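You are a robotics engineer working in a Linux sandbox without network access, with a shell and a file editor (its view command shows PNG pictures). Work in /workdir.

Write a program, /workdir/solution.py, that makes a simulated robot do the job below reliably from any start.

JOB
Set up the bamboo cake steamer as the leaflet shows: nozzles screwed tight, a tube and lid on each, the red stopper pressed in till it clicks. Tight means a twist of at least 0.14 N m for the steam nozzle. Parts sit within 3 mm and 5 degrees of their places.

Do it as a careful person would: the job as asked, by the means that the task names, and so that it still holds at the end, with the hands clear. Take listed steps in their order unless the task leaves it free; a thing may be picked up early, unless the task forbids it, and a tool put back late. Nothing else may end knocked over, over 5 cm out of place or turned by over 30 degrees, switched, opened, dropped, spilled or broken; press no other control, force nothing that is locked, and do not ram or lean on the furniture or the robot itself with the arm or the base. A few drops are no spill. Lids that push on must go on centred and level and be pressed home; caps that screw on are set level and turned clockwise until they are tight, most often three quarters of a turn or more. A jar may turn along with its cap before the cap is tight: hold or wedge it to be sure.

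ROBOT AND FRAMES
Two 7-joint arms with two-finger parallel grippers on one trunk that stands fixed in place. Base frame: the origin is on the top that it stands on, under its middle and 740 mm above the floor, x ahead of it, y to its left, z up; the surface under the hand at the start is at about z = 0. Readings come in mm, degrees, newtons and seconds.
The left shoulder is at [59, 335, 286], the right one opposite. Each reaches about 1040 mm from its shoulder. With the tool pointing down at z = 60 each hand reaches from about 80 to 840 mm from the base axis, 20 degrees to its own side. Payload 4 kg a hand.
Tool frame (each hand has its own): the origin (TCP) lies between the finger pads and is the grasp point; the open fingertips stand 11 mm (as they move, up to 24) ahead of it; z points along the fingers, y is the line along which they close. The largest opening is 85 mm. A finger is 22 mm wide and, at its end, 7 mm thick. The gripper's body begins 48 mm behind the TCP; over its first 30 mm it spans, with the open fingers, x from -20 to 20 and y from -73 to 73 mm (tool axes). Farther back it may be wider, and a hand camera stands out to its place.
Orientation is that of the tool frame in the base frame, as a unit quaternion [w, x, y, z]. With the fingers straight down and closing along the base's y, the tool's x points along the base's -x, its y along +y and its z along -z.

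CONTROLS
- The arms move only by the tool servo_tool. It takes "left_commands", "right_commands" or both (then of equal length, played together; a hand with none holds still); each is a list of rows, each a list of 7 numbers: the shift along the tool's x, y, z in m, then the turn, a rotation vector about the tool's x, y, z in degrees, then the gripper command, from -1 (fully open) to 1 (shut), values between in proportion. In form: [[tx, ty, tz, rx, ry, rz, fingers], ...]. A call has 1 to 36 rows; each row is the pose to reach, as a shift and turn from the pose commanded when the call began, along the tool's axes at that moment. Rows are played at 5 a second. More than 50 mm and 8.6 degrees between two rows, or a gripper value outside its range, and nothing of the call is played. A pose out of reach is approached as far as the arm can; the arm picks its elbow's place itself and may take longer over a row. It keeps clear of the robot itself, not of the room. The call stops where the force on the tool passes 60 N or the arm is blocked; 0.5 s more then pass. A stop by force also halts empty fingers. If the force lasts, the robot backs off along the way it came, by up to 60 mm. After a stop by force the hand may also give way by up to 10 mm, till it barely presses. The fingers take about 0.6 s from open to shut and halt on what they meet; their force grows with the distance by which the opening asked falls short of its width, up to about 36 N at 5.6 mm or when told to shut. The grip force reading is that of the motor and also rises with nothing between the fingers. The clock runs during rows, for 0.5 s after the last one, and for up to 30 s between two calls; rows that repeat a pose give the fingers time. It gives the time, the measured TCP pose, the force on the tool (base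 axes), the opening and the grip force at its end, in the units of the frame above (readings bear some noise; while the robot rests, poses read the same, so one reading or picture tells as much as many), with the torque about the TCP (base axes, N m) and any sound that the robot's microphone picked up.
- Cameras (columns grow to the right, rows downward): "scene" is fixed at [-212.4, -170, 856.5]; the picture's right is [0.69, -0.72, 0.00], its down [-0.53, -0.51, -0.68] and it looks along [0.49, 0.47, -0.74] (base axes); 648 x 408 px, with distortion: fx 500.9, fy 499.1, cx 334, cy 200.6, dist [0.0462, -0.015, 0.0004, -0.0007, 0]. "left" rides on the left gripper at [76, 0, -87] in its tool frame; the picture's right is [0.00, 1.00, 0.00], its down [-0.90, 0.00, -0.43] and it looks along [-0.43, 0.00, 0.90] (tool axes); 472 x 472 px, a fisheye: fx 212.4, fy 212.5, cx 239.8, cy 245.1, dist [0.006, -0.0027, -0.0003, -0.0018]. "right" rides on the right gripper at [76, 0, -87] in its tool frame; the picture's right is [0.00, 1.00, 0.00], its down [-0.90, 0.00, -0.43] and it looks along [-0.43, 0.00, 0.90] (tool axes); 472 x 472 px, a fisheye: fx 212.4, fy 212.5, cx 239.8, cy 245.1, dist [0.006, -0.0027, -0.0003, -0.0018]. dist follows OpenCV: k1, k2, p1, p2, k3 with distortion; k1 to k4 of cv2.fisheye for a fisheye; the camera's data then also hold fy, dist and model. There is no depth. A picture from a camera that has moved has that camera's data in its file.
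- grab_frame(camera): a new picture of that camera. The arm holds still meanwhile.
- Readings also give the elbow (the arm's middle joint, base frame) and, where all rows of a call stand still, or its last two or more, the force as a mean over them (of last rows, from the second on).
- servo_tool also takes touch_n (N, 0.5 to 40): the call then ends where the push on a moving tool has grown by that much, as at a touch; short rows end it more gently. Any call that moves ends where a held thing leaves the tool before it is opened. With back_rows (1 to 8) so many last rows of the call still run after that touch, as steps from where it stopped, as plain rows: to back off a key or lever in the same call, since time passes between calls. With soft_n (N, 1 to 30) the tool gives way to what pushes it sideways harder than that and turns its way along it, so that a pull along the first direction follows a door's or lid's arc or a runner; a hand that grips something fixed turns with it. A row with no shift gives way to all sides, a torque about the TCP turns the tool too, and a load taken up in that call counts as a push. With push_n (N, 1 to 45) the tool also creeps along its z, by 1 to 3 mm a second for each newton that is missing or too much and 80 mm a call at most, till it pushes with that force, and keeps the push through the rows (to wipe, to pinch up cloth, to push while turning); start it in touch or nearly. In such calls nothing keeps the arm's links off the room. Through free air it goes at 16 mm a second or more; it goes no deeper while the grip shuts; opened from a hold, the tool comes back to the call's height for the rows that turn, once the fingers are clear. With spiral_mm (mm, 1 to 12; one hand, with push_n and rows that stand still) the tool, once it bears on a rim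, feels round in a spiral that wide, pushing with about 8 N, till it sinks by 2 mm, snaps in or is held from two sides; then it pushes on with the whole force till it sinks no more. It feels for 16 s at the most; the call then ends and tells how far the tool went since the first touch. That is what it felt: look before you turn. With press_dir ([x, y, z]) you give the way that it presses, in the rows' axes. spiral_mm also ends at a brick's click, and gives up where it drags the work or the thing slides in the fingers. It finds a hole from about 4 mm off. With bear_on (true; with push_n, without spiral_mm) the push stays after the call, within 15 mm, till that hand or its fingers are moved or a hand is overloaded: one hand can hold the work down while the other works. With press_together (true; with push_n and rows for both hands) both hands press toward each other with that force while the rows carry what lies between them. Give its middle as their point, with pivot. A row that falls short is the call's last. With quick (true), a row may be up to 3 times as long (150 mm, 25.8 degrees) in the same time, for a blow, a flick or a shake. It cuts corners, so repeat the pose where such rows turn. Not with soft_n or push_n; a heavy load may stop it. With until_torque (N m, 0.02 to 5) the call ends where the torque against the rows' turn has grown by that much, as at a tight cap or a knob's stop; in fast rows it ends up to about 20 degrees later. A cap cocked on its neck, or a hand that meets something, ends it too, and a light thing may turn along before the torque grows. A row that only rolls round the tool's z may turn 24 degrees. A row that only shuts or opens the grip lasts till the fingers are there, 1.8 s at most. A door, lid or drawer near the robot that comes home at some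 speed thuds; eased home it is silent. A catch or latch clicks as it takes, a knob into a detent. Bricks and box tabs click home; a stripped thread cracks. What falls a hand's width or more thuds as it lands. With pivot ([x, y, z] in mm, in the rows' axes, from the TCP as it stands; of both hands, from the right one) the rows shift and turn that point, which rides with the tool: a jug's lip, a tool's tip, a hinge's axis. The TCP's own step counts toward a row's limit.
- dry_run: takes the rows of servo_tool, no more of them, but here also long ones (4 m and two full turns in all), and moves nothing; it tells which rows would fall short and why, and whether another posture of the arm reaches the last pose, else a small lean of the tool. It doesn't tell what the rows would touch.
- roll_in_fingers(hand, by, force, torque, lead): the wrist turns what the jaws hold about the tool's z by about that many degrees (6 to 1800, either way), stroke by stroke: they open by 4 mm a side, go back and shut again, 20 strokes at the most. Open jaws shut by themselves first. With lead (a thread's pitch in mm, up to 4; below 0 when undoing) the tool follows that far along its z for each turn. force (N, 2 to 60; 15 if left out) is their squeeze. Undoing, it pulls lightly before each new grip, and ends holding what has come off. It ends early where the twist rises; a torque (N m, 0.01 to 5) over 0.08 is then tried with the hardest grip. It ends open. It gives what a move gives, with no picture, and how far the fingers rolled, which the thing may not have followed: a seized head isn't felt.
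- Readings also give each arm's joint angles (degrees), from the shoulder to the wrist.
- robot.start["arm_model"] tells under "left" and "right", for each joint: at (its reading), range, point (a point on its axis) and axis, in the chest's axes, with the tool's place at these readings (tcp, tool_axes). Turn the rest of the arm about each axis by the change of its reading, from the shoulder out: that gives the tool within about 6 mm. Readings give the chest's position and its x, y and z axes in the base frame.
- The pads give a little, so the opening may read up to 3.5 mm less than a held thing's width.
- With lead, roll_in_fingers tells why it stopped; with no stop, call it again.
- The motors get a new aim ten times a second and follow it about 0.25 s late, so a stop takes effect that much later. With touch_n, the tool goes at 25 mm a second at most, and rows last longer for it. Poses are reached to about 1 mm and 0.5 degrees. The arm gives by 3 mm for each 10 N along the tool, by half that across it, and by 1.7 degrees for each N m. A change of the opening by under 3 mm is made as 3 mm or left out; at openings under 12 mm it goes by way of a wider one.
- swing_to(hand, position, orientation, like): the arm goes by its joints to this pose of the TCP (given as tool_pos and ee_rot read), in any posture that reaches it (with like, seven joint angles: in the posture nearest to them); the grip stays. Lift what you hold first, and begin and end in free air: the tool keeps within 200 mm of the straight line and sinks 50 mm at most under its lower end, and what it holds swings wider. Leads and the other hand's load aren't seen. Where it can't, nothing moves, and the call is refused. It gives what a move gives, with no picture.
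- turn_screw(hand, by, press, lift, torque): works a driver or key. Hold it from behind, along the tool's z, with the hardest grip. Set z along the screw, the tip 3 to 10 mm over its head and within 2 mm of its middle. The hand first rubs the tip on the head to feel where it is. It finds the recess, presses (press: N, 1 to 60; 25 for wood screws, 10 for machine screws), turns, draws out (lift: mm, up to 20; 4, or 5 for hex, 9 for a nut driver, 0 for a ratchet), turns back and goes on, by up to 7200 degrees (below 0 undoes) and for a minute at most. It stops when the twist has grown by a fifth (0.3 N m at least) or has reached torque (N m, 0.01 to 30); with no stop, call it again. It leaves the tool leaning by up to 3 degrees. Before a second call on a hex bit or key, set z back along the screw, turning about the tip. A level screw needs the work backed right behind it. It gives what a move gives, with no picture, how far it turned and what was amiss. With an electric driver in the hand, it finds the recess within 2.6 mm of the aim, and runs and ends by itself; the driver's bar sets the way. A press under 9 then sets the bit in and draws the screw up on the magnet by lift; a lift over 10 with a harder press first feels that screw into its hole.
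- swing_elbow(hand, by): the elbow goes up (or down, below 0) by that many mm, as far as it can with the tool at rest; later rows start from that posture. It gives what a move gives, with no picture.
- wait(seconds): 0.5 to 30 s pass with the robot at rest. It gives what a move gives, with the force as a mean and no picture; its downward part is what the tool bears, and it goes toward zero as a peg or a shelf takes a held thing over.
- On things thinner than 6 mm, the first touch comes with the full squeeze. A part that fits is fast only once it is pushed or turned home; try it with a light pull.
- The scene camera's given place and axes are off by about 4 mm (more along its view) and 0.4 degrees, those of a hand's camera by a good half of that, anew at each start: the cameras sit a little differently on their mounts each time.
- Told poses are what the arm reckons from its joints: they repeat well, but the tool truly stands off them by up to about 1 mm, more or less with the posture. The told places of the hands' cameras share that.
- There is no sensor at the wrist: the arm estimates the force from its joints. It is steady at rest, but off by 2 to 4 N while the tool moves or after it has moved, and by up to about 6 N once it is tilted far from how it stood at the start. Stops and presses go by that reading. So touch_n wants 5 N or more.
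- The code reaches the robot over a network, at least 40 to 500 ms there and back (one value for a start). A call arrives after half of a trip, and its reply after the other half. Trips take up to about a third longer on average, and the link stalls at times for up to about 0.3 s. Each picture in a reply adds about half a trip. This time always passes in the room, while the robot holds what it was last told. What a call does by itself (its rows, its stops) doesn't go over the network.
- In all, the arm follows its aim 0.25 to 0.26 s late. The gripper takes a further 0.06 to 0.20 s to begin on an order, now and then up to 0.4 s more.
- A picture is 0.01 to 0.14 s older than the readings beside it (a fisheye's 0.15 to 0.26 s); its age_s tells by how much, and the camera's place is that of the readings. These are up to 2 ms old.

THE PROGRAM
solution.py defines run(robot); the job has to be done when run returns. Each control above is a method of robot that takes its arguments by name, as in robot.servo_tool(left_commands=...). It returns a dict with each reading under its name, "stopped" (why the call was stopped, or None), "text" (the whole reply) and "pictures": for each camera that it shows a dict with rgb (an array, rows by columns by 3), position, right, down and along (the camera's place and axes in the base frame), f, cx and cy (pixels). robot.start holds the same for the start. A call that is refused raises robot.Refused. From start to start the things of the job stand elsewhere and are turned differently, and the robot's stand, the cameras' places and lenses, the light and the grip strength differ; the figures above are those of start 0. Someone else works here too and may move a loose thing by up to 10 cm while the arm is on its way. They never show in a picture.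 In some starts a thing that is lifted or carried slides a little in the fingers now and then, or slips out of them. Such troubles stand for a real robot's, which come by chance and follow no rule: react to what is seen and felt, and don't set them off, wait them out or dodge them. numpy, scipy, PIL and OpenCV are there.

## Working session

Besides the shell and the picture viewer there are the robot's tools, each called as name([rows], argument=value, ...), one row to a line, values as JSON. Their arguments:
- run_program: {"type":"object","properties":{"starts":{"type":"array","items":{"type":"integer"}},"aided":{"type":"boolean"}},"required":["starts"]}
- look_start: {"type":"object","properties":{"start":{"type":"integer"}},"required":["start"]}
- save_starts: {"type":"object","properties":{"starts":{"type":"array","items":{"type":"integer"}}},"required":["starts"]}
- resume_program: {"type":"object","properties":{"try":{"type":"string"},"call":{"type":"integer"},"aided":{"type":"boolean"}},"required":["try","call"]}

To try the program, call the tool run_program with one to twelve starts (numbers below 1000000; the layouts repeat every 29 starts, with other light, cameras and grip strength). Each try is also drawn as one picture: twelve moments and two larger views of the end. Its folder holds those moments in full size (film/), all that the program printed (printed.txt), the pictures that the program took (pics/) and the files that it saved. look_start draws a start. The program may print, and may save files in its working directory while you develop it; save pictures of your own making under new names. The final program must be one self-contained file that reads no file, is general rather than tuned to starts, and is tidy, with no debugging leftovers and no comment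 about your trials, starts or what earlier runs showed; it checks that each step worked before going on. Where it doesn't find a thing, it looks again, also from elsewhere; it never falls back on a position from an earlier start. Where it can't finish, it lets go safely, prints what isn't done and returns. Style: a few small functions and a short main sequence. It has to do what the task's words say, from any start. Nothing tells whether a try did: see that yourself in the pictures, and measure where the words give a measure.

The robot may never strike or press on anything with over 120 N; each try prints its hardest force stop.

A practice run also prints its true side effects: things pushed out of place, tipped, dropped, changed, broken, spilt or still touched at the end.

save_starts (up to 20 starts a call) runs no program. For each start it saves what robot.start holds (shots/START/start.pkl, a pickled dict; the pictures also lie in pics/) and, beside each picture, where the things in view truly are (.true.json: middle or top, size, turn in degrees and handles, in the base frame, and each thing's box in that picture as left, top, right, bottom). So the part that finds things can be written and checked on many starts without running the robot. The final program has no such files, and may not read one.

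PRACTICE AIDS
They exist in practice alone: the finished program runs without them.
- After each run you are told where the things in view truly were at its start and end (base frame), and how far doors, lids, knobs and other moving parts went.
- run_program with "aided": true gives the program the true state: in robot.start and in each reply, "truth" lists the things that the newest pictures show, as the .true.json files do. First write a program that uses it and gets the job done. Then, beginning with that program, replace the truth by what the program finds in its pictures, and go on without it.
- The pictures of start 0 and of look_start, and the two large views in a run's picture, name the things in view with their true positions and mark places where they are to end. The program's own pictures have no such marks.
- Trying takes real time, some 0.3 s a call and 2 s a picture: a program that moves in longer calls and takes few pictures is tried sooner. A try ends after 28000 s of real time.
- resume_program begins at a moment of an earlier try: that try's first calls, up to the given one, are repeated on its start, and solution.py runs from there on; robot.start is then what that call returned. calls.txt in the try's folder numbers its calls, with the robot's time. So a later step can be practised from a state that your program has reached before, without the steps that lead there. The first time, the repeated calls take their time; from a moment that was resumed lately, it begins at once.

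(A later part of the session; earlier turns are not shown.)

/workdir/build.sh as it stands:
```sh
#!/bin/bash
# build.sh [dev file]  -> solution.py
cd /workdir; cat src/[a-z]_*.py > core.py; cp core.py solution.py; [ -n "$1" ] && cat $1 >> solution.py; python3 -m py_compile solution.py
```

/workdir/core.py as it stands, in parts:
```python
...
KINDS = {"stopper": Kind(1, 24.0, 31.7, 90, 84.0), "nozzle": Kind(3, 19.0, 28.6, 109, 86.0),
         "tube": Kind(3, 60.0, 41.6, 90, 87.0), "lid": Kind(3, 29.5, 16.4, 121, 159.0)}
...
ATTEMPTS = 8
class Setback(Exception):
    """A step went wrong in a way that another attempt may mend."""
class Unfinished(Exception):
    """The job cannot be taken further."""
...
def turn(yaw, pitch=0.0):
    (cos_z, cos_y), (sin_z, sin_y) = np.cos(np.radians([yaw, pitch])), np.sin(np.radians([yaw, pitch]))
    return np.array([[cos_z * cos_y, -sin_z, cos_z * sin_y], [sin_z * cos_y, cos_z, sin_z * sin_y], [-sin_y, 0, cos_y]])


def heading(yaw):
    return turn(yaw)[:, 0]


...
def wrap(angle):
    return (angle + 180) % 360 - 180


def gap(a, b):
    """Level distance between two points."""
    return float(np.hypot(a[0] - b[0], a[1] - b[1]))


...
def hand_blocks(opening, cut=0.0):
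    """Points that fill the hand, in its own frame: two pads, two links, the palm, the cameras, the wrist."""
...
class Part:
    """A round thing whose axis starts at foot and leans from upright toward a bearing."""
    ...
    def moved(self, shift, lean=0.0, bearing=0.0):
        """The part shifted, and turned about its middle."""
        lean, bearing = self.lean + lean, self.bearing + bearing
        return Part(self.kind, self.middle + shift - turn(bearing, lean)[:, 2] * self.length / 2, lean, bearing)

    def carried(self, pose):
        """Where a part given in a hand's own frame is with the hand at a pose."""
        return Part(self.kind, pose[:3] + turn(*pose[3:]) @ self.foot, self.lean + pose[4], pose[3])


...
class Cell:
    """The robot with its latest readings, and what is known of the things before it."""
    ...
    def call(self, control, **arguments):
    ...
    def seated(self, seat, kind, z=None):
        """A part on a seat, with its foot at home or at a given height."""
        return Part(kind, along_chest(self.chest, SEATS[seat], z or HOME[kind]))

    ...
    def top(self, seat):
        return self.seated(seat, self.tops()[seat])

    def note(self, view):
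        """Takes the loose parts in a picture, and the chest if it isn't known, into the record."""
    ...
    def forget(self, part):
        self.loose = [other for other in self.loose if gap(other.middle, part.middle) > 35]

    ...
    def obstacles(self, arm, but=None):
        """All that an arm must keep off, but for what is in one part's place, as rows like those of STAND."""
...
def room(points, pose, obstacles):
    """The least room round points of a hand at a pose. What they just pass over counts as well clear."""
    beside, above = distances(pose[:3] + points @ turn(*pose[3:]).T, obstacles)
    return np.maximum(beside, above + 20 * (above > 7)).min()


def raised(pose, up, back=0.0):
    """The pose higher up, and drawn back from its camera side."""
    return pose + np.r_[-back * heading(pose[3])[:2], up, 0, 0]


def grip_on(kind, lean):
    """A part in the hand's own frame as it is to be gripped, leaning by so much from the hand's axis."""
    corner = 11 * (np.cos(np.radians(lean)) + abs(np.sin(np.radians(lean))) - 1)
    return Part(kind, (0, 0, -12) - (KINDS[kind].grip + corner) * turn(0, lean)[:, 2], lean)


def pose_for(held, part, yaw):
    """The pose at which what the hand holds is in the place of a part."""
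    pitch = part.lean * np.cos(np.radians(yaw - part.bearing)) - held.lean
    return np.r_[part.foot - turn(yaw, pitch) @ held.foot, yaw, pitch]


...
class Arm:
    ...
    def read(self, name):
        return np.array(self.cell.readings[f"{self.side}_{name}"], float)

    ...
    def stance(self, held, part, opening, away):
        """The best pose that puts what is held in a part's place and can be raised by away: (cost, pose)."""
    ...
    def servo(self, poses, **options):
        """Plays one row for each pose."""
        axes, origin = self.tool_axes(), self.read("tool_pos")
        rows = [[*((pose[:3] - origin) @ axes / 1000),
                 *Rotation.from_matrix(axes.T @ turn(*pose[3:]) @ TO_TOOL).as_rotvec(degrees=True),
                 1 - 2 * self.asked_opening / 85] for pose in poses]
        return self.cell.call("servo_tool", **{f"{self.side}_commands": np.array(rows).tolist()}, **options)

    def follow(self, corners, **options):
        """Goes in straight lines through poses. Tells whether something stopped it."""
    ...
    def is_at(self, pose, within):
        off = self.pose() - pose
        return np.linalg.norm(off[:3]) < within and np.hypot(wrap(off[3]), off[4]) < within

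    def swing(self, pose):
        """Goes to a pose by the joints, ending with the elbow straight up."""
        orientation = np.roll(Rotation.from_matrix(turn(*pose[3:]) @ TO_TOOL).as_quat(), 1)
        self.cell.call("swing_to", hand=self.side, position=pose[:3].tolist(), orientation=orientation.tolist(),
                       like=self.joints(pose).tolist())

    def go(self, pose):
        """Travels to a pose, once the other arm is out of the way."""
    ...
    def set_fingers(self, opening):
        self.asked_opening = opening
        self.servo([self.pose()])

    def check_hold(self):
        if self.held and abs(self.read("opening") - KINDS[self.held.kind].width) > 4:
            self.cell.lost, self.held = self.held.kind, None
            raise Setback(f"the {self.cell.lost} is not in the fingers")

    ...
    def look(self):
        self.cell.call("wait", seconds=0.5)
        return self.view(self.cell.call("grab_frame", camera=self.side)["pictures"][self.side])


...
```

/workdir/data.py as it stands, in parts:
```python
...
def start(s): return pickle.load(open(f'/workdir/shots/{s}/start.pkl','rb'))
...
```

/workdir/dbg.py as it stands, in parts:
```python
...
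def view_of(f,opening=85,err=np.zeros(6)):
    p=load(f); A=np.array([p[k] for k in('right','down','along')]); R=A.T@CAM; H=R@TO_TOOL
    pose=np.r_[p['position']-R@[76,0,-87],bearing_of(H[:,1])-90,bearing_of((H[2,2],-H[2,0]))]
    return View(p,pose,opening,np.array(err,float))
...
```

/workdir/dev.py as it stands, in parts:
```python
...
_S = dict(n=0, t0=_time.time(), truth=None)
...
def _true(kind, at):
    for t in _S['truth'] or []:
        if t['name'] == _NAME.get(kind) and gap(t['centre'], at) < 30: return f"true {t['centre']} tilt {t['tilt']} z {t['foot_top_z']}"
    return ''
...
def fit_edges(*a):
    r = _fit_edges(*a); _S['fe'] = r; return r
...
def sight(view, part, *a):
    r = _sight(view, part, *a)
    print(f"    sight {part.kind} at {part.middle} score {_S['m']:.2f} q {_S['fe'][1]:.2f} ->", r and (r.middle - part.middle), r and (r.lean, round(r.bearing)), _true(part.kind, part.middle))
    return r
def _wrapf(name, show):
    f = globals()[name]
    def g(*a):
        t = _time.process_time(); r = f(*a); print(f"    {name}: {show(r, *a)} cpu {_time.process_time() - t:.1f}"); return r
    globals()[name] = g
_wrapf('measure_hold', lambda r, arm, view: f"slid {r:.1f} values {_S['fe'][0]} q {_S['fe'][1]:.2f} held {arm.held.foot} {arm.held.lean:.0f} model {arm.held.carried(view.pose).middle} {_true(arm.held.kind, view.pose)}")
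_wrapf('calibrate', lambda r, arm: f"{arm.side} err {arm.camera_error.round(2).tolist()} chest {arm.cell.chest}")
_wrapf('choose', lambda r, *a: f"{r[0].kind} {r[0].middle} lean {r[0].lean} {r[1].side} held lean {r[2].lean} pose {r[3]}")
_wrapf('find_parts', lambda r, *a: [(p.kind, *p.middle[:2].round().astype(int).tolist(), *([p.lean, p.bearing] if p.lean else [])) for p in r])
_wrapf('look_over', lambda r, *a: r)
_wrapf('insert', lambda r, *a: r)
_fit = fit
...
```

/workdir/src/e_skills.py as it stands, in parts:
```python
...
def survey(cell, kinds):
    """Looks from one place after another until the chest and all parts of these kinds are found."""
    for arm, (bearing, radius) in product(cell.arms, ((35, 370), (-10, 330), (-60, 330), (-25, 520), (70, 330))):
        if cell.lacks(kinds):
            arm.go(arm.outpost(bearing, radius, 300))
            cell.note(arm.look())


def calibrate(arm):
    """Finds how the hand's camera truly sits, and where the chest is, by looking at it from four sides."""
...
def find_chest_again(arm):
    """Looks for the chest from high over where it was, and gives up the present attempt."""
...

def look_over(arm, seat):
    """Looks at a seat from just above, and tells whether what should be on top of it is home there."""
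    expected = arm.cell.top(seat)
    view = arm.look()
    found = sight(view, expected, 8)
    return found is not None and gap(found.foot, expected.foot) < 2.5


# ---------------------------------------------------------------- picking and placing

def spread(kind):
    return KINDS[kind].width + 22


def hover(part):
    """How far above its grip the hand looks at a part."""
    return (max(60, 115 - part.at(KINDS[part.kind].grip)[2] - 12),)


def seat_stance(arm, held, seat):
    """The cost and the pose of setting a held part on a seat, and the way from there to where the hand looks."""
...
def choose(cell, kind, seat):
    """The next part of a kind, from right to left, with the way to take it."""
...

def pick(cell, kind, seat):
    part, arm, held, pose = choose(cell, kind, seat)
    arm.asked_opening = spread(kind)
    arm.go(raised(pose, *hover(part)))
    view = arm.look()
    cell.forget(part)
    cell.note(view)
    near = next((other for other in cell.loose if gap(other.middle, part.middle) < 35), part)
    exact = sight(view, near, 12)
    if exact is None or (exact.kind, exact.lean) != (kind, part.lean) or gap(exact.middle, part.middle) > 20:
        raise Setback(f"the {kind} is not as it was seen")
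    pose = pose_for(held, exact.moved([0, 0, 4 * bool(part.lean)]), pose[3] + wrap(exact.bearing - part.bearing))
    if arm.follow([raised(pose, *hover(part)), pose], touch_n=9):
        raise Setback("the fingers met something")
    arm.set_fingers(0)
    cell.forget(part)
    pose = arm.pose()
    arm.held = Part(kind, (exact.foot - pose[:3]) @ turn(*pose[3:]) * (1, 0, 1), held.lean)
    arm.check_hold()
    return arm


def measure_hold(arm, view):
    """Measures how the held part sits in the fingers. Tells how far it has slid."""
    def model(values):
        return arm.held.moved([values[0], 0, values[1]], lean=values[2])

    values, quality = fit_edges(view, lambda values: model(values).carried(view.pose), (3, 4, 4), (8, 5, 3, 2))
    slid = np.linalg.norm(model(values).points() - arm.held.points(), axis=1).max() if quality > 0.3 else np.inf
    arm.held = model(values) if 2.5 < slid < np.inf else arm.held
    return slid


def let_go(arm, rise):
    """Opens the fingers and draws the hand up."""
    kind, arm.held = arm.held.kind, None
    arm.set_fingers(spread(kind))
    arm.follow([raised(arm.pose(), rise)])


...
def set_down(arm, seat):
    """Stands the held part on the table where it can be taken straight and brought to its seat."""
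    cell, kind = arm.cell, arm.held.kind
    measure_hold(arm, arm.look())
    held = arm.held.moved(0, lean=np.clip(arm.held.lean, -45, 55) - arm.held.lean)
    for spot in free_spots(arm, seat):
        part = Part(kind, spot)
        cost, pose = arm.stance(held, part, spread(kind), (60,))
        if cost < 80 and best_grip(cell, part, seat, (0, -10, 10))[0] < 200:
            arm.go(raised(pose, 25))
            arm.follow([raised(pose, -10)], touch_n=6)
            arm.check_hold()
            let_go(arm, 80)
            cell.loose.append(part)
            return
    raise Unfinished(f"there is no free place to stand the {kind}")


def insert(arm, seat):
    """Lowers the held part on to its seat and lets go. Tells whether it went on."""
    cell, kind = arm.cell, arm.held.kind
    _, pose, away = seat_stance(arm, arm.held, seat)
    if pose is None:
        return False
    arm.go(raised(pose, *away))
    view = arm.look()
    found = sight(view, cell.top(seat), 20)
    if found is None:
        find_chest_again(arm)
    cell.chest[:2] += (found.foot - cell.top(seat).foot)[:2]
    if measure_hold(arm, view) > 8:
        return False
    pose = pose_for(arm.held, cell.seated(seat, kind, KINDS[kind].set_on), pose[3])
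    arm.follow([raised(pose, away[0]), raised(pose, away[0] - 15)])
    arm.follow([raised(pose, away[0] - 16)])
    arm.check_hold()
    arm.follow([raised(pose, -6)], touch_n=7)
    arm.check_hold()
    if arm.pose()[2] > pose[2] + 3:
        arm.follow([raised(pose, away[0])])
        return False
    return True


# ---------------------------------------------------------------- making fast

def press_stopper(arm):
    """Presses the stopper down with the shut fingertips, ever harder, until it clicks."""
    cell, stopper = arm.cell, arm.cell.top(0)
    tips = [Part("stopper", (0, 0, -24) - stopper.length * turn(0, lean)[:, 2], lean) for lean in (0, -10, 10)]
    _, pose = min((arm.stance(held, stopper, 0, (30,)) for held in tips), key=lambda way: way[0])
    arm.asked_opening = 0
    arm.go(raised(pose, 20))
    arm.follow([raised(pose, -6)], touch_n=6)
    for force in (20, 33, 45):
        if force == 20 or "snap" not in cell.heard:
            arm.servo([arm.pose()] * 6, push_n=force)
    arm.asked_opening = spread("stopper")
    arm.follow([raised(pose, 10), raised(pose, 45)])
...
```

```bash
cd /workdir; cp -r src src_v1; python3 - <<'EOF'
import re
s=open('src/e_skills.py').read()
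# pick: yaw only follows for lying parts; re-plan after the close look
old=s[s.index('def pick('):s.index('def let_go(')]
new='''def pick(cell, kind, seat):
    part, arm, held, pose = choose(cell, kind, seat)
    arm.asked_opening = spread(kind)
    arm.go(raised(pose, *hover(part)))
    view = arm.look()
    cell.forget(part)
    cell.note(view)
    near = next((other for other in cell.loose if gap(other.middle, part.middle) < 35), part)
    exact = sight(view, near, 12)
    if exact is None or (exact.kind, exact.lean) != (kind, part.lean) or gap(exact.middle, part.middle) > 20:
        raise Setback(f"the {kind} is not as it was seen")
    yaw = pose[3] + bool(part.lean) * wrap(exact.bearing - part.bearing)
    pose = pose_for(held, exact.moved([0, 0, 4 * bool(part.lean)]), yaw)
    if room(np.vstack(hand_blocks(spread(kind), cut=10)), pose, cell.obstacles(arm, exact)) < 2:
        raise Setback(f"there is no room round the {kind}")
    if arm.follow([raised(pose, *hover(part)), pose], touch_n=9):
        raise Setback("the fingers met something")
    arm.set_fingers(0)
    cell.forget(part)
    pose = arm.pose()
    arm.held = Part(kind, (exact.foot - pose[:3]) @ turn(*pose[3:]) * (1, 0, 1), held.lean)
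    arm.check_hold()
    return arm


def slide(arm, view):
    """How far the held part has slid across the line of sight since it was gripped."""
    part = arm.held.carried(view.pose)
    ray = (part.middle - view.eye) / np.linalg.norm(part.middle - view.eye)
    across = np.cross(ray, heading(view.pose[3] + 90))
    values, quality = fit_edges(view, lambda values: part.moved(values @ [across, ray]), (10, 10), (8, 5, 3, 2))
    return abs(values[0]) if quality > 0.4 else np.inf


'''
s=s.replace(old,new)
s=s.replace('''    measure_hold(arm, arm.look())
    held = arm.held.moved(0, lean=np.clip(arm.held.lean, -45, 55) - arm.held.lean)
''','''    held = arm.held.moved(0, lean=np.clip(arm.held.lean, -45, 55) - arm.held.lean)
''')
old=s[s.index('def look_over('):s.index('# ---------------------------------------------------------------- picking')]
new='''def look_over(arm, seat):
    """Looks at a seat from just above, to make sure that the part last put there is home."""
    cell, part = arm.cell, arm.cell.top(seat)
    view = arm.look()
    found = sight(view, part, 8)
    if found is None and sight(view, cell.seated(seat, cell.stacks[seat][-2]), 8):
        cell.lost = cell.stacks[seat].pop()
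    if found is None or gap(found.foot, part.foot) > 3:
        print(f"the {part.kind} is not seen in its place")


'''
s=s.replace(old,new)
old=s[s.index('def insert('):]
new='''def insert(arm, seat):
    """Lowers the held part on to its seat. Tells whether it went on."""
    cell, kind = arm.cell, arm.held.kind
    _, pose, away = seat_stance(arm, arm.held, seat)
    if pose is None:
        return False
    arm.go(raised(pose, *away))
    view = arm.look()
    found = sight(view, cell.top(seat), 20)
    if found is None:
        find_chest_again(arm)
    cell.chest[:2] += (found.foot - cell.top(seat).foot)[:2]
    if slide(arm, view) > 2.5:
        return False
    pose = pose_for(arm.held, cell.seated(seat, kind, KINDS[kind].set_on), pose[3])
    arm.follow([raised(pose, away[0]), raised(pose, away[0] - 15)])
    arm.follow([raised(pose, away[0] - 16)])
    arm.check_hold()
    arm.follow([raised(pose, -6)], touch_n=7)
    arm.check_hold()
    if arm.pose()[2] > pose[2] + 3:
        arm.follow([raised(pose, away[0])])
        return False
    return True


def bring(cell, kind, seat):
    """Takes a part of a kind and sets it on a seat."""
    arm = cell.working if cell.working.held else pick(cell, kind, seat)
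    cell.heard = ""
    if not insert(arm, seat):
        set_down(arm, seat)
        raise Setback("it needs a new grip")
    cell.stacks[seat].append(kind)
    cell.lost = None
    let_go(arm, 30 if kind in ("stopper", "nozzle") else 60)


# ---------------------------------------------------------------- making fast

def press_stopper(arm, seat):
    """Presses the stopper down with the shut fingertips, ever harder, until it clicks."""
    cell, stopper = arm.cell, arm.cell.top(seat)
    tips = [Part("stopper", (0, 0, -24) - stopper.length * turn(0, lean)[:, 2], lean) for lean in (0, -10, 10)]
    _, pose = min((arm.stance(held, stopper, 0, (30,)) for held in tips), key=lambda way: way[0])
    arm.asked_opening = 0
    arm.go(raised(pose, 20))
    arm.follow([raised(pose, -6)], touch_n=6)
    for force in (20, 33, 45):
        if force == 20 or "snap" not in cell.heard:
            arm.servo([arm.pose()] * 6, push_n=force)
    arm.follow([raised(pose, 10)])
    arm.asked_opening = spread("stopper")
    arm.follow([raised(pose, 45)])
    if "snap" not in cell.heard:
        raise Setback("it has not clicked")


def screw_nozzle(arm, seat):
    """Turns the nozzle on a seat clockwise until it is tight."""
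    cell = arm.cell
    _, pose = arm.stance(grip_on("nozzle", 0), cell.seated(seat, "nozzle", 87), spread("nozzle"), (60,))
    arm.asked_opening = spread("nozzle")
    arm.go(raised(pose, 30))
    if arm.follow([pose], touch_n=9):
        raise Setback("the fingers met something")
    reply = cell.call("roll_in_fingers", hand=arm.side, by=1600, force=20, torque=0.25, lead=1.5)
    arm.set_fingers(spread("nozzle"))
    arm.follow([raised(arm.pose(), 60)])
    if "rose to" not in reply["text"]:
        raise Setback("it is not tight yet")


# ---------------------------------------------------------------- the job

def look_round(cell):
    for arm in cell.arms:
        if not arm.is_at(arm.parking, 30):
            arm.swing(arm.parking)
    survey(cell, KINDS)
    if cell.chest is None:
        raise Setback("the chest is not found")
    for arm in cell.arms:
        calibrate(arm)


def fit(cell, kind, seat):
    """Brings a part of a kind to a seat, unless it is there already, and makes it fast."""
    if kind not in cell.stacks[seat]:
        bring(cell, kind, seat)
    if kind == "stopper":
        press_stopper(cell.working, seat)
    if kind == "nozzle":
        screw_nozzle(cell.working, seat)
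    look_over(cell.working, seat)


def recover(cell):
    """After a setback: draws the working hand up and looks at what is below it."""
    arm = cell.working
    if not arm.held:
        arm.set_fingers(max(arm.read("opening"), 60))
    arm.follow([raised(arm.pose(), max(260 - arm.pose()[2], 0))])
    cell.note(arm.look())


def persist(cell, step, *arguments):
    """Takes a step, and takes it again after each setback."""
    for attempt in range(ATTEMPTS):
        try:
            if attempt:
                recover(cell)
            return step(cell, *arguments)
        except Setback as setback:
            print(step.__name__, *arguments, "-", setback)
    raise Unfinished(f"{ATTEMPTS} attempts have failed")


def run(robot):
    cell = Cell(robot)
    for arm in cell.arms:
        cell.note(arm.view(robot.start["pictures"][arm.side]))
    persist(cell, look_round)
    studs = sorted((1, 2, 3), key=lambda seat: cell.top(seat).foot[1])
    for kind, seat in [("stopper", 0), *product(("nozzle", "tube", "lid"), studs)]:
        persist(cell, fit, kind, seat)
    for arm in cell.arms:
        arm.go(arm.parking)
'''
s=s.replace(old,new)
open('src/e_skills.py','w').write(s)
d=open('dev.py').read()
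old=d[d.index("_wrapf('measure_hold'"):d.index("_wrapf('calibrate'")]
d=d.replace(old,'''_wrapf('slide', lambda r, arm, view: f"slid {r:.1f} values {_S['fe'][0]} q {_S['fe'][1]:.2f} held {arm.held.foot} {arm.held.lean:.0f} model {arm.held.carried(view.pose).middle} {_true(arm.held.kind, view.pose)}")
''')
d=d.replace("_wrapf('look_over', lambda r, *a: r)\n","")
open('dev.py','w').write(d)
EOF
cat > t8.py <<'EOF'
from dbg import *
np.set_printoptions(precision=1,suppress=True,linewidth=200)
ER=[1.4,1.0,3.6,.15,-.22,-.2]; ims=[]
for f,k,w,z in(('006_start24/pics/012','stopper',31.7,27.6),('006_start24/pics/047','nozzle',29.1,29.1),('006_start24/pics/075','lid',16.4,39.3),('006_start24/pics/102','tube',41.6,71.2),('011_start24/pics/056','stopper',31.2,36.3),('011_start24/pics/063','stopper',31.2,36.3)):
    v=view_of(f'runs/{f}_right.png',w,ER); 
    for dx,dz in ((0,0),(0,-4),(0,-8),(3,0),(-3,0)):
        part=Part(k,(dx,0,-z+dz)).carried(v.pose)
        ray = (part.middle - v.eye) / np.linalg.norm(part.middle - v.eye)
        across = np.cross(ray, heading(v.pose[3] + 90))
        x,q=fit_edges(v,lambda x: part.moved(x@[across,ray]),(10,10),(8,5,3,2)); print(k,dx,dz,x,round(q,2))
EOF
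./build.sh dev.py; python3 t8.py
```

```text
stopper 0 0 [2.2 0.5] 0.9
stopper 0 -4 [-0.2 -2.7] 0.92
stopper 0 -8 [-2.4 -6. ] 0.92
stopper 3 0 [-0.2  2.3] 0.9
stopper -3 0 [ 4.6 -1.4] 0.92
nozzle 0 0 [0.6 7.1] 1.0
nozzle 0 -4 [-1.8  3.9] 1.0
nozzle 0 -8 [-4.1  0.6] 1.0
nozzle 3 0 [-2.   8.9] 1.0
nozzle -3 0 [3.2 5.3] 1.0
lid 0 0 [2.4 4.1] 0.54
lid 0 -4 [0.1 0.8] 0.54
lid 0 -8 [-2.1 -2.5] 0.54
lid 3 0 [-0.2  5.8] 0.54
lid -3 0 [4.9 2.3] 0.54
tube 0 0 [3.  0.5] 0.9
tube 0 -4 [ 0.9 -2.8] 0.89
tube 0 -8 [-1.1 -6.2] 0.91
tube 3 0 [0.4 2.1] 0.9
tube -3 0 [ 2.9 -7.3] 0.52
stopper 0 0 [0.2 5.4] 1.0
stopper 0 -4 [-2.1  2. ] 1.0
stopper 0 -8 [-4.3 -1.3] 1.0
stopper 3 0 [-2.4  7. ] 1.0
stopper -3 0 [2.8 3.6] 1.0
stopper 0 0 [1.  0.6] 0.8
stopper 0 -4 [-1.3 -2.8] 0.79
stopper 0 -8 [-3.4 -6.2] 0.79
stopper 3 0 [-1.5  2.3] 0.78
stopper -3 0 [ 3.4 -1.2] 0.79
```

run_program(starts=[24,3], aided=true)

```text
start 24: the program ran to its end; ended at 776 s after 311 calls; force stops 0; side effects: none; picture: runs/012_start24/film.png
truly, at the start (base frame, mm): steam chest middle [445.0, 145.0, 48.0], turned -98.0 degrees; bamboo tube middle [362.0, 432.0, 40.0], turned -11.0 degrees; tube lid middle [180.0, -117.0, 17.0], turned 41.0 degrees; bamboo tube middle [191.0, 404.0, 40.0], turned 38.0 degrees; tube lid middle [290.0, -112.0, 17.0], turned -14.0 degrees; bamboo tube middle [420.0, -197.0, 40.0], turned -164.0 degrees; tube lid middle [486.0, 390.0, 17.0], turned 85.0 degrees; steam nozzle middle [233.0, 62.0, 14.0], turned -132.0 degrees; steam nozzle middle [279.0, -25.0, 14.0], turned -83.0 degrees; steam nozzle middle [357.0, 510.0, 14.0], turned -11.0 degrees; filler stopper middle [257.0, 201.0, 15.0], turned -87.0 degrees; leaflet middle [692.0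, 45.0, 133.0], turned -90.0 degrees; grated palm sugar jar middle [710.0, 470.0, 55.0], turned -96.0 degrees
truly, at the end (base frame, mm): steam chest middle [445.0, 145.0, 48.0], turned -98.0 degrees; bamboo tube middle [460.0, 256.0, 126.0], turned -37.0 degrees; tube lid middle [438.0, 93.0, 175.0], turned 96.0 degrees; bamboo tube middle [449.0, 174.0, 126.0], turned -38.0 degrees; tube lid middle [448.0, 175.0, 175.0], turned 32.0 degrees; bamboo tube middle [438.0, 93.0, 126.0], turned -45.0 degrees; tube lid middle [459.0, 256.0, 175.0], turned 11.0 degrees; steam nozzle middle [449.0, 174.0, 95.0], turned -91.0 degrees; steam nozzle middle [438.0, 93.0, 95.0], turned -132.0 degrees; steam nozzle middle [460.0, 256.0, 95.0], turned -38.0 degrees; filler stopper middle [428.0, 20.0, 98.0], turned -122.0 degrees; grated palm sugar jar middle [710.0, 470.0, 55.0], turned -96.0 degrees; coarse rice flour box middle [730.0, 600.0, 80.0], turned -82.0 degrees; kopitiam cup middle [697.0, -432.0, 33.0], turned -60.0 degrees
6.6 l servo_t left_=20 [471.4 311.6 207.   25.8   0.1] F[ 1.2  0.4 -1.1] Tz-0.02 o38.5 J[ 14  20  16 102  -6  59 -22]  
  #294 749.8 l servo_t left_=12 [484.2 391.3 115.   75.   -0.2] F[-0.4  0.9 -0.7] Tz-0.01 o38.5 J[ 10  31  26 107 -18  46 -49]  
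  #296 pic left
    find_parts: [('lid', 485, 391)] cpu 0.1
    sight lid at [484.7 391.   17. ] score 0.97 q 0.94 -> [ 0.2 -0.1  0. ] (0.0, 0) true [486.0, 390.0, 17.0] tilt 0 z [0.0, 34.0]
  #297 755.2 l servo_t left_=3 touch=9 [485.2 391.2  41.1  75.   -0.1] F[ 0.3  1.5 -0.5] Tz0.13 o38.5 J[  7  40  22 110 -24  35 -44]  
  #298 756.5 l servo_t left_=1 [485.2 391.2  41.3  75.   -0.2] F[ 0.3  1.6 -0.3] Tz0.13 o16.4 J[  7  40  22 110 -24  35 -44]  
  #299 761.2 l servo_t left_=20 [414.3 256.8 230.8  -0.   -0.1] F[ 0.2  1.  -0.2] Tz0.03 o16.4 J[ 20  12  10 108  -2  60  -9]  
  #301 pic left
    sight tube at [458.9 256.1 127. ] score 0.98 q 0.90 -> [0.7 0.9 0. ] (0.0, 18) true [460.0, 256.0, 126.0] tilt 0 z [86.0, 166.0]
    slide: slid 0.8 values [-0.8  7.2] q 0.80 held [ -0.5   0.  -41.3] 0 model [413.8 256.9 206.3] true [413.0, 257.0, 207.0] tilt 0 z [189.0, 224.0] cpu 0.0
  #302 763.9 l servo_t left_=2 [459.9 256.7 215.3   0.1  -0.1] F[1.2 0.8 0.9] Tz0.01 o16.4 J[ 18  19  10 102  -4  60  -6]  
  #303 764.8 l servo_t left_=1 [460.3 256.5 215.1  -0.3  -0.1] F[1.4 0.9 0.8] Tz0.15 o16.4 J[ 18  19  10 102  -4  60  -6]  
  #304 766.6 l servo_t left_=1 touch=7 [460.  257.1 199.7   0.1  -0.1] F[ 1.3 -0.2  1.7] Tz0.01 o16.4 J[ 18  20  10 104  -4  57  -6] stopped in row 1 (left hand): the force on the tool changed by as much as was asked; the c 
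    insert: True cpu 0.1
  #305 768.0 l servo_t left_=1 [460.1 257.1 199.6   0.1  -0.1] F[0.9 0.4 1.1] Tz-0.02 o38.5 J[ 18  20  10 104  -4  57  -6]  
  #306 769.2 l servo_t left_=2 [460.1 256.6 259.8   0.1   0.1] F[ 1.   1.7 -1.7] Tz0.07 o38.5 J[18 16 10 97 -3 68 -7]  
  #308 pic left
    sight lid at [459.5 257.  176. ] score 0.97 q 0.76 -> [-0.5  0.4  0. ] (0.0, 12) true [459.0, 256.0, 175.0] tilt 0 z [158.0, 192.0]
  #309 773.6 l servo_t left_=11 [363.3 543.1 300.2  34.9   0.1] F[-1.   0.7  0.3] Tz0.03 o38.5 J[-11  10  30  98  -5  74   7]  
  #310 774.9 r servo_t right=3 [ 362.5 -542.1  300.1  -35.     0. ] F[-0.1  0.6  2.6] Tz-0.09 o54.1 J[ 3 11 46 99 -8 74 10]  
  #311 775.9 r swing_e by=100 [ 362.6 -542.2  299.7  -35.     0.2] F[-0.2  0.6  2.3] Tz-0.13 o54.1 J[ 3 11 46 98 -8 74 10]  {'right hand out of reach, approached as far as the arm can': 'row 1'}
calls 311 real 861

start 3: the program ran to its end; ended at 739 s after 296 calls; force stops 0; side effects: none; picture: runs/012_start3/film.png
truly, at the start (base frame, mm): steam chest middle [376.0, 43.0, 48.0], turned -84.0 degrees; bamboo tube middle [442.0, 304.0, 40.0], turned 88.0 degrees; tube lid middle [219.0, -2.0, 17.0], turned 0.0 degrees; bamboo tube middle [220.0, 295.0, 40.0], turned 76.0 degrees; tube lid middle [129.0, 38.0, 17.0], turned -37.0 degrees; bamboo tube middle [244.0, -333.0, 40.0], turned 118.0 degrees; tube lid middle [119.0, -46.0, 17.0], turned 98.0 degrees; steam nozzle middle [205.0, 157.0, 14.0], turned -129.0 degrees; steam nozzle middle [225.0, -127.0, 14.0], turned 132.0 degrees; steam nozzle middle [68.0, -141.0, 14.0], turned -107.0 degrees; filler stopper middle [471.0, -203.0, 15.0], turned 49.0 degrees; leaflet middle [631.0, 46.0, 133.0], turned -88.0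 degrees
truly, at the end (base frame, mm): steam chest middle [376.0, 43.0, 48.0], turned -84.0 degrees; bamboo tube middle [372.0, 73.0, 126.0], turned 0.0 degrees; tube lid middle [373.0, 74.0, 175.0], turned 14.0 degrees; bamboo tube middle [364.0, 155.0, 126.0], turned -75.0 degrees; tube lid middle [364.0, 156.0, 175.0], turned -35.0 degrees; bamboo tube middle [381.0, -8.0, 126.0], turned 163.0 degrees; tube lid middle [382.0, -8.0, 175.0], turned 143.0 degrees; steam nozzle middle [364.0, 155.0, 95.0], turned -156.0 degrees; steam nozzle middle [373.0, 73.0, 95.0], turned 179.0 degrees; steam nozzle middle [381.0, -8.0, 95.0], turned -60.0 degrees; filler stopper middle [388.0, -82.0, 98.0], turned 63.0 degrees; coarse rice flour box middle [730.0, 550.0, 80.0], turned -82.0 degrees; kopitiam cup middle [697.0, -482.0, 33.0], turned -60.0 degrees; grated palm sugar jar middle [710.0, 420.0, 55.0], turned -96.0 degrees
 -1.6  0.5] Tz0.31 o38.0 J[ 70  18  -8 129   4  33 -81]  
  #280 pic left
    find_parts: [('lid', 130, 39)] cpu 0.2
    sight lid at [130.5  39.2  17. ] score 0.97 q 0.97 -> [-0.4  0.1  0. ] (0.0, 2) true [129.0, 38.0, 17.0] tilt 0 z [0.0, 34.0]
  #281 720.0 l servo_t left_=3 touch=9 [130.2  38.7  41.8   0.1  -0. ] F[ 1.  -1.7 -0.3] Tz0.24 o38.0 J[ 73  30  -4 133   7  17 -84]  
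  #282 721.3 l servo_t left_=1 [130.2  38.7  41.9   0.1  -0. ] F[ 0.5 -1.4  0.3] Tz0.21 o16.8 J[ 73  30  -4 133   7  17 -84]  
  #283 723.7 l servo_t left_=9 [320.2 157.6 231.1  -0.2  -0. ] F[ 1.7 -2.3  0.4] Tz0.04 o16.5 J[ 34   6   1 116   0  58 -32]  
  #285 pic left
    sight tube at [365.  156.7 127. ] score 0.99 q 0.87 -> [-0.5  0.2  0. ] (0.0, 16) true [364.0, 155.0, 126.0] tilt 0 z [86.0, 166.0]
    slide: slid 0.5 values [-0.5  5. ] q 0.87 held [ -0.2   0.  -41.9] 0 model [319.9 157.4 206. ] true [319.0, 156.0, 207.0] tilt 0 z [189.0, 224.0] cpu 0.0
  #286 726.2 l servo_t left_=2 [364.6 157.1 216.3   0.   -0.1] F[ 0.8 -2.6 -1.4] Tz0.12 o16.5 J[ 32  12   2 111   0  57 -29]  
  #287 727.0 l servo_t left_=1 [365.  156.1 215.1   0.   -0.1] F[ 0.9 -2.3 -1.3] Tz0.12 o16.5 J[ 32  12   2 111   0  57 -29]  
  #288 728.7 l servo_t left_=1 touch=7 [364.8 156.5 199.7   0.   -0.1] F[ 1.7 -1.5 -0.3] Tz0.16 o16.5 J[ 31  13   2 113  -1  54 -29] stopped in row 1 (left hand): the force on the tool changed by as much as was asked; the c 
    insert: True cpu 0.1
  #289 730.1 l servo_t left_=1 [364.8 156.5 199.7   0.   -0.1] F[ 1.8 -0.9 -1. ] Tz0.16 o38.3 J[ 31  13   2 113  -1  54 -29]  
  #290 731.3 l servo_t left_=2 [364.5 157.  260.    0.   -0.1] F[ 1.7 -2.7 -1.3] Tz0.04 o38.3 J[ 31   9   2 106   0  65 -29]  
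  #292 pic left
    sight lid at [364.5 156.9 176. ] score 0.81 q 0.77 -> [0.3 0.8 0. ] (0.0, 11) true [364.0, 156.0, 175.0] tilt 0 z [158.0, 192.0]
  #293 736.0 l servo_t left_=14 [362.6 543.  300.2  35.1   0.2] F[ 2.3 -1.8 -1. ] Tz0.10 o38.3 J[-9 10 32 98 -5 74  6]  
  #294 737.0 l swing_e by=100 [362.6 542.5 300.3  35.    0.2] F[ 2.2 -1.9 -1.1] Tz0.08 o38.3 J[-8 10 32 98 -5 74  6]  {'left hand out of reach, approached as far as the arm can': 'row 1'}
  #295 738.2 r servo_t right=3 [ 362.9 -542.3  299.9  -35.2    0.2] F[-0.2  0.9  0.1] Tz0.02 o60.4 J[-8 10 32 98 -5 74  6]  
  #296 739.1 r swing_e by=100 [ 362.8 -542.2  299.9  -35.2    0.2] F[-0.3  0.8  0. ] Tz0.02 o60.4 J[-8 10 32 98 -5 74  6]  {'right hand out of reach, approached as far as the arm can': 'row 1'}
calls 296 real 830
```

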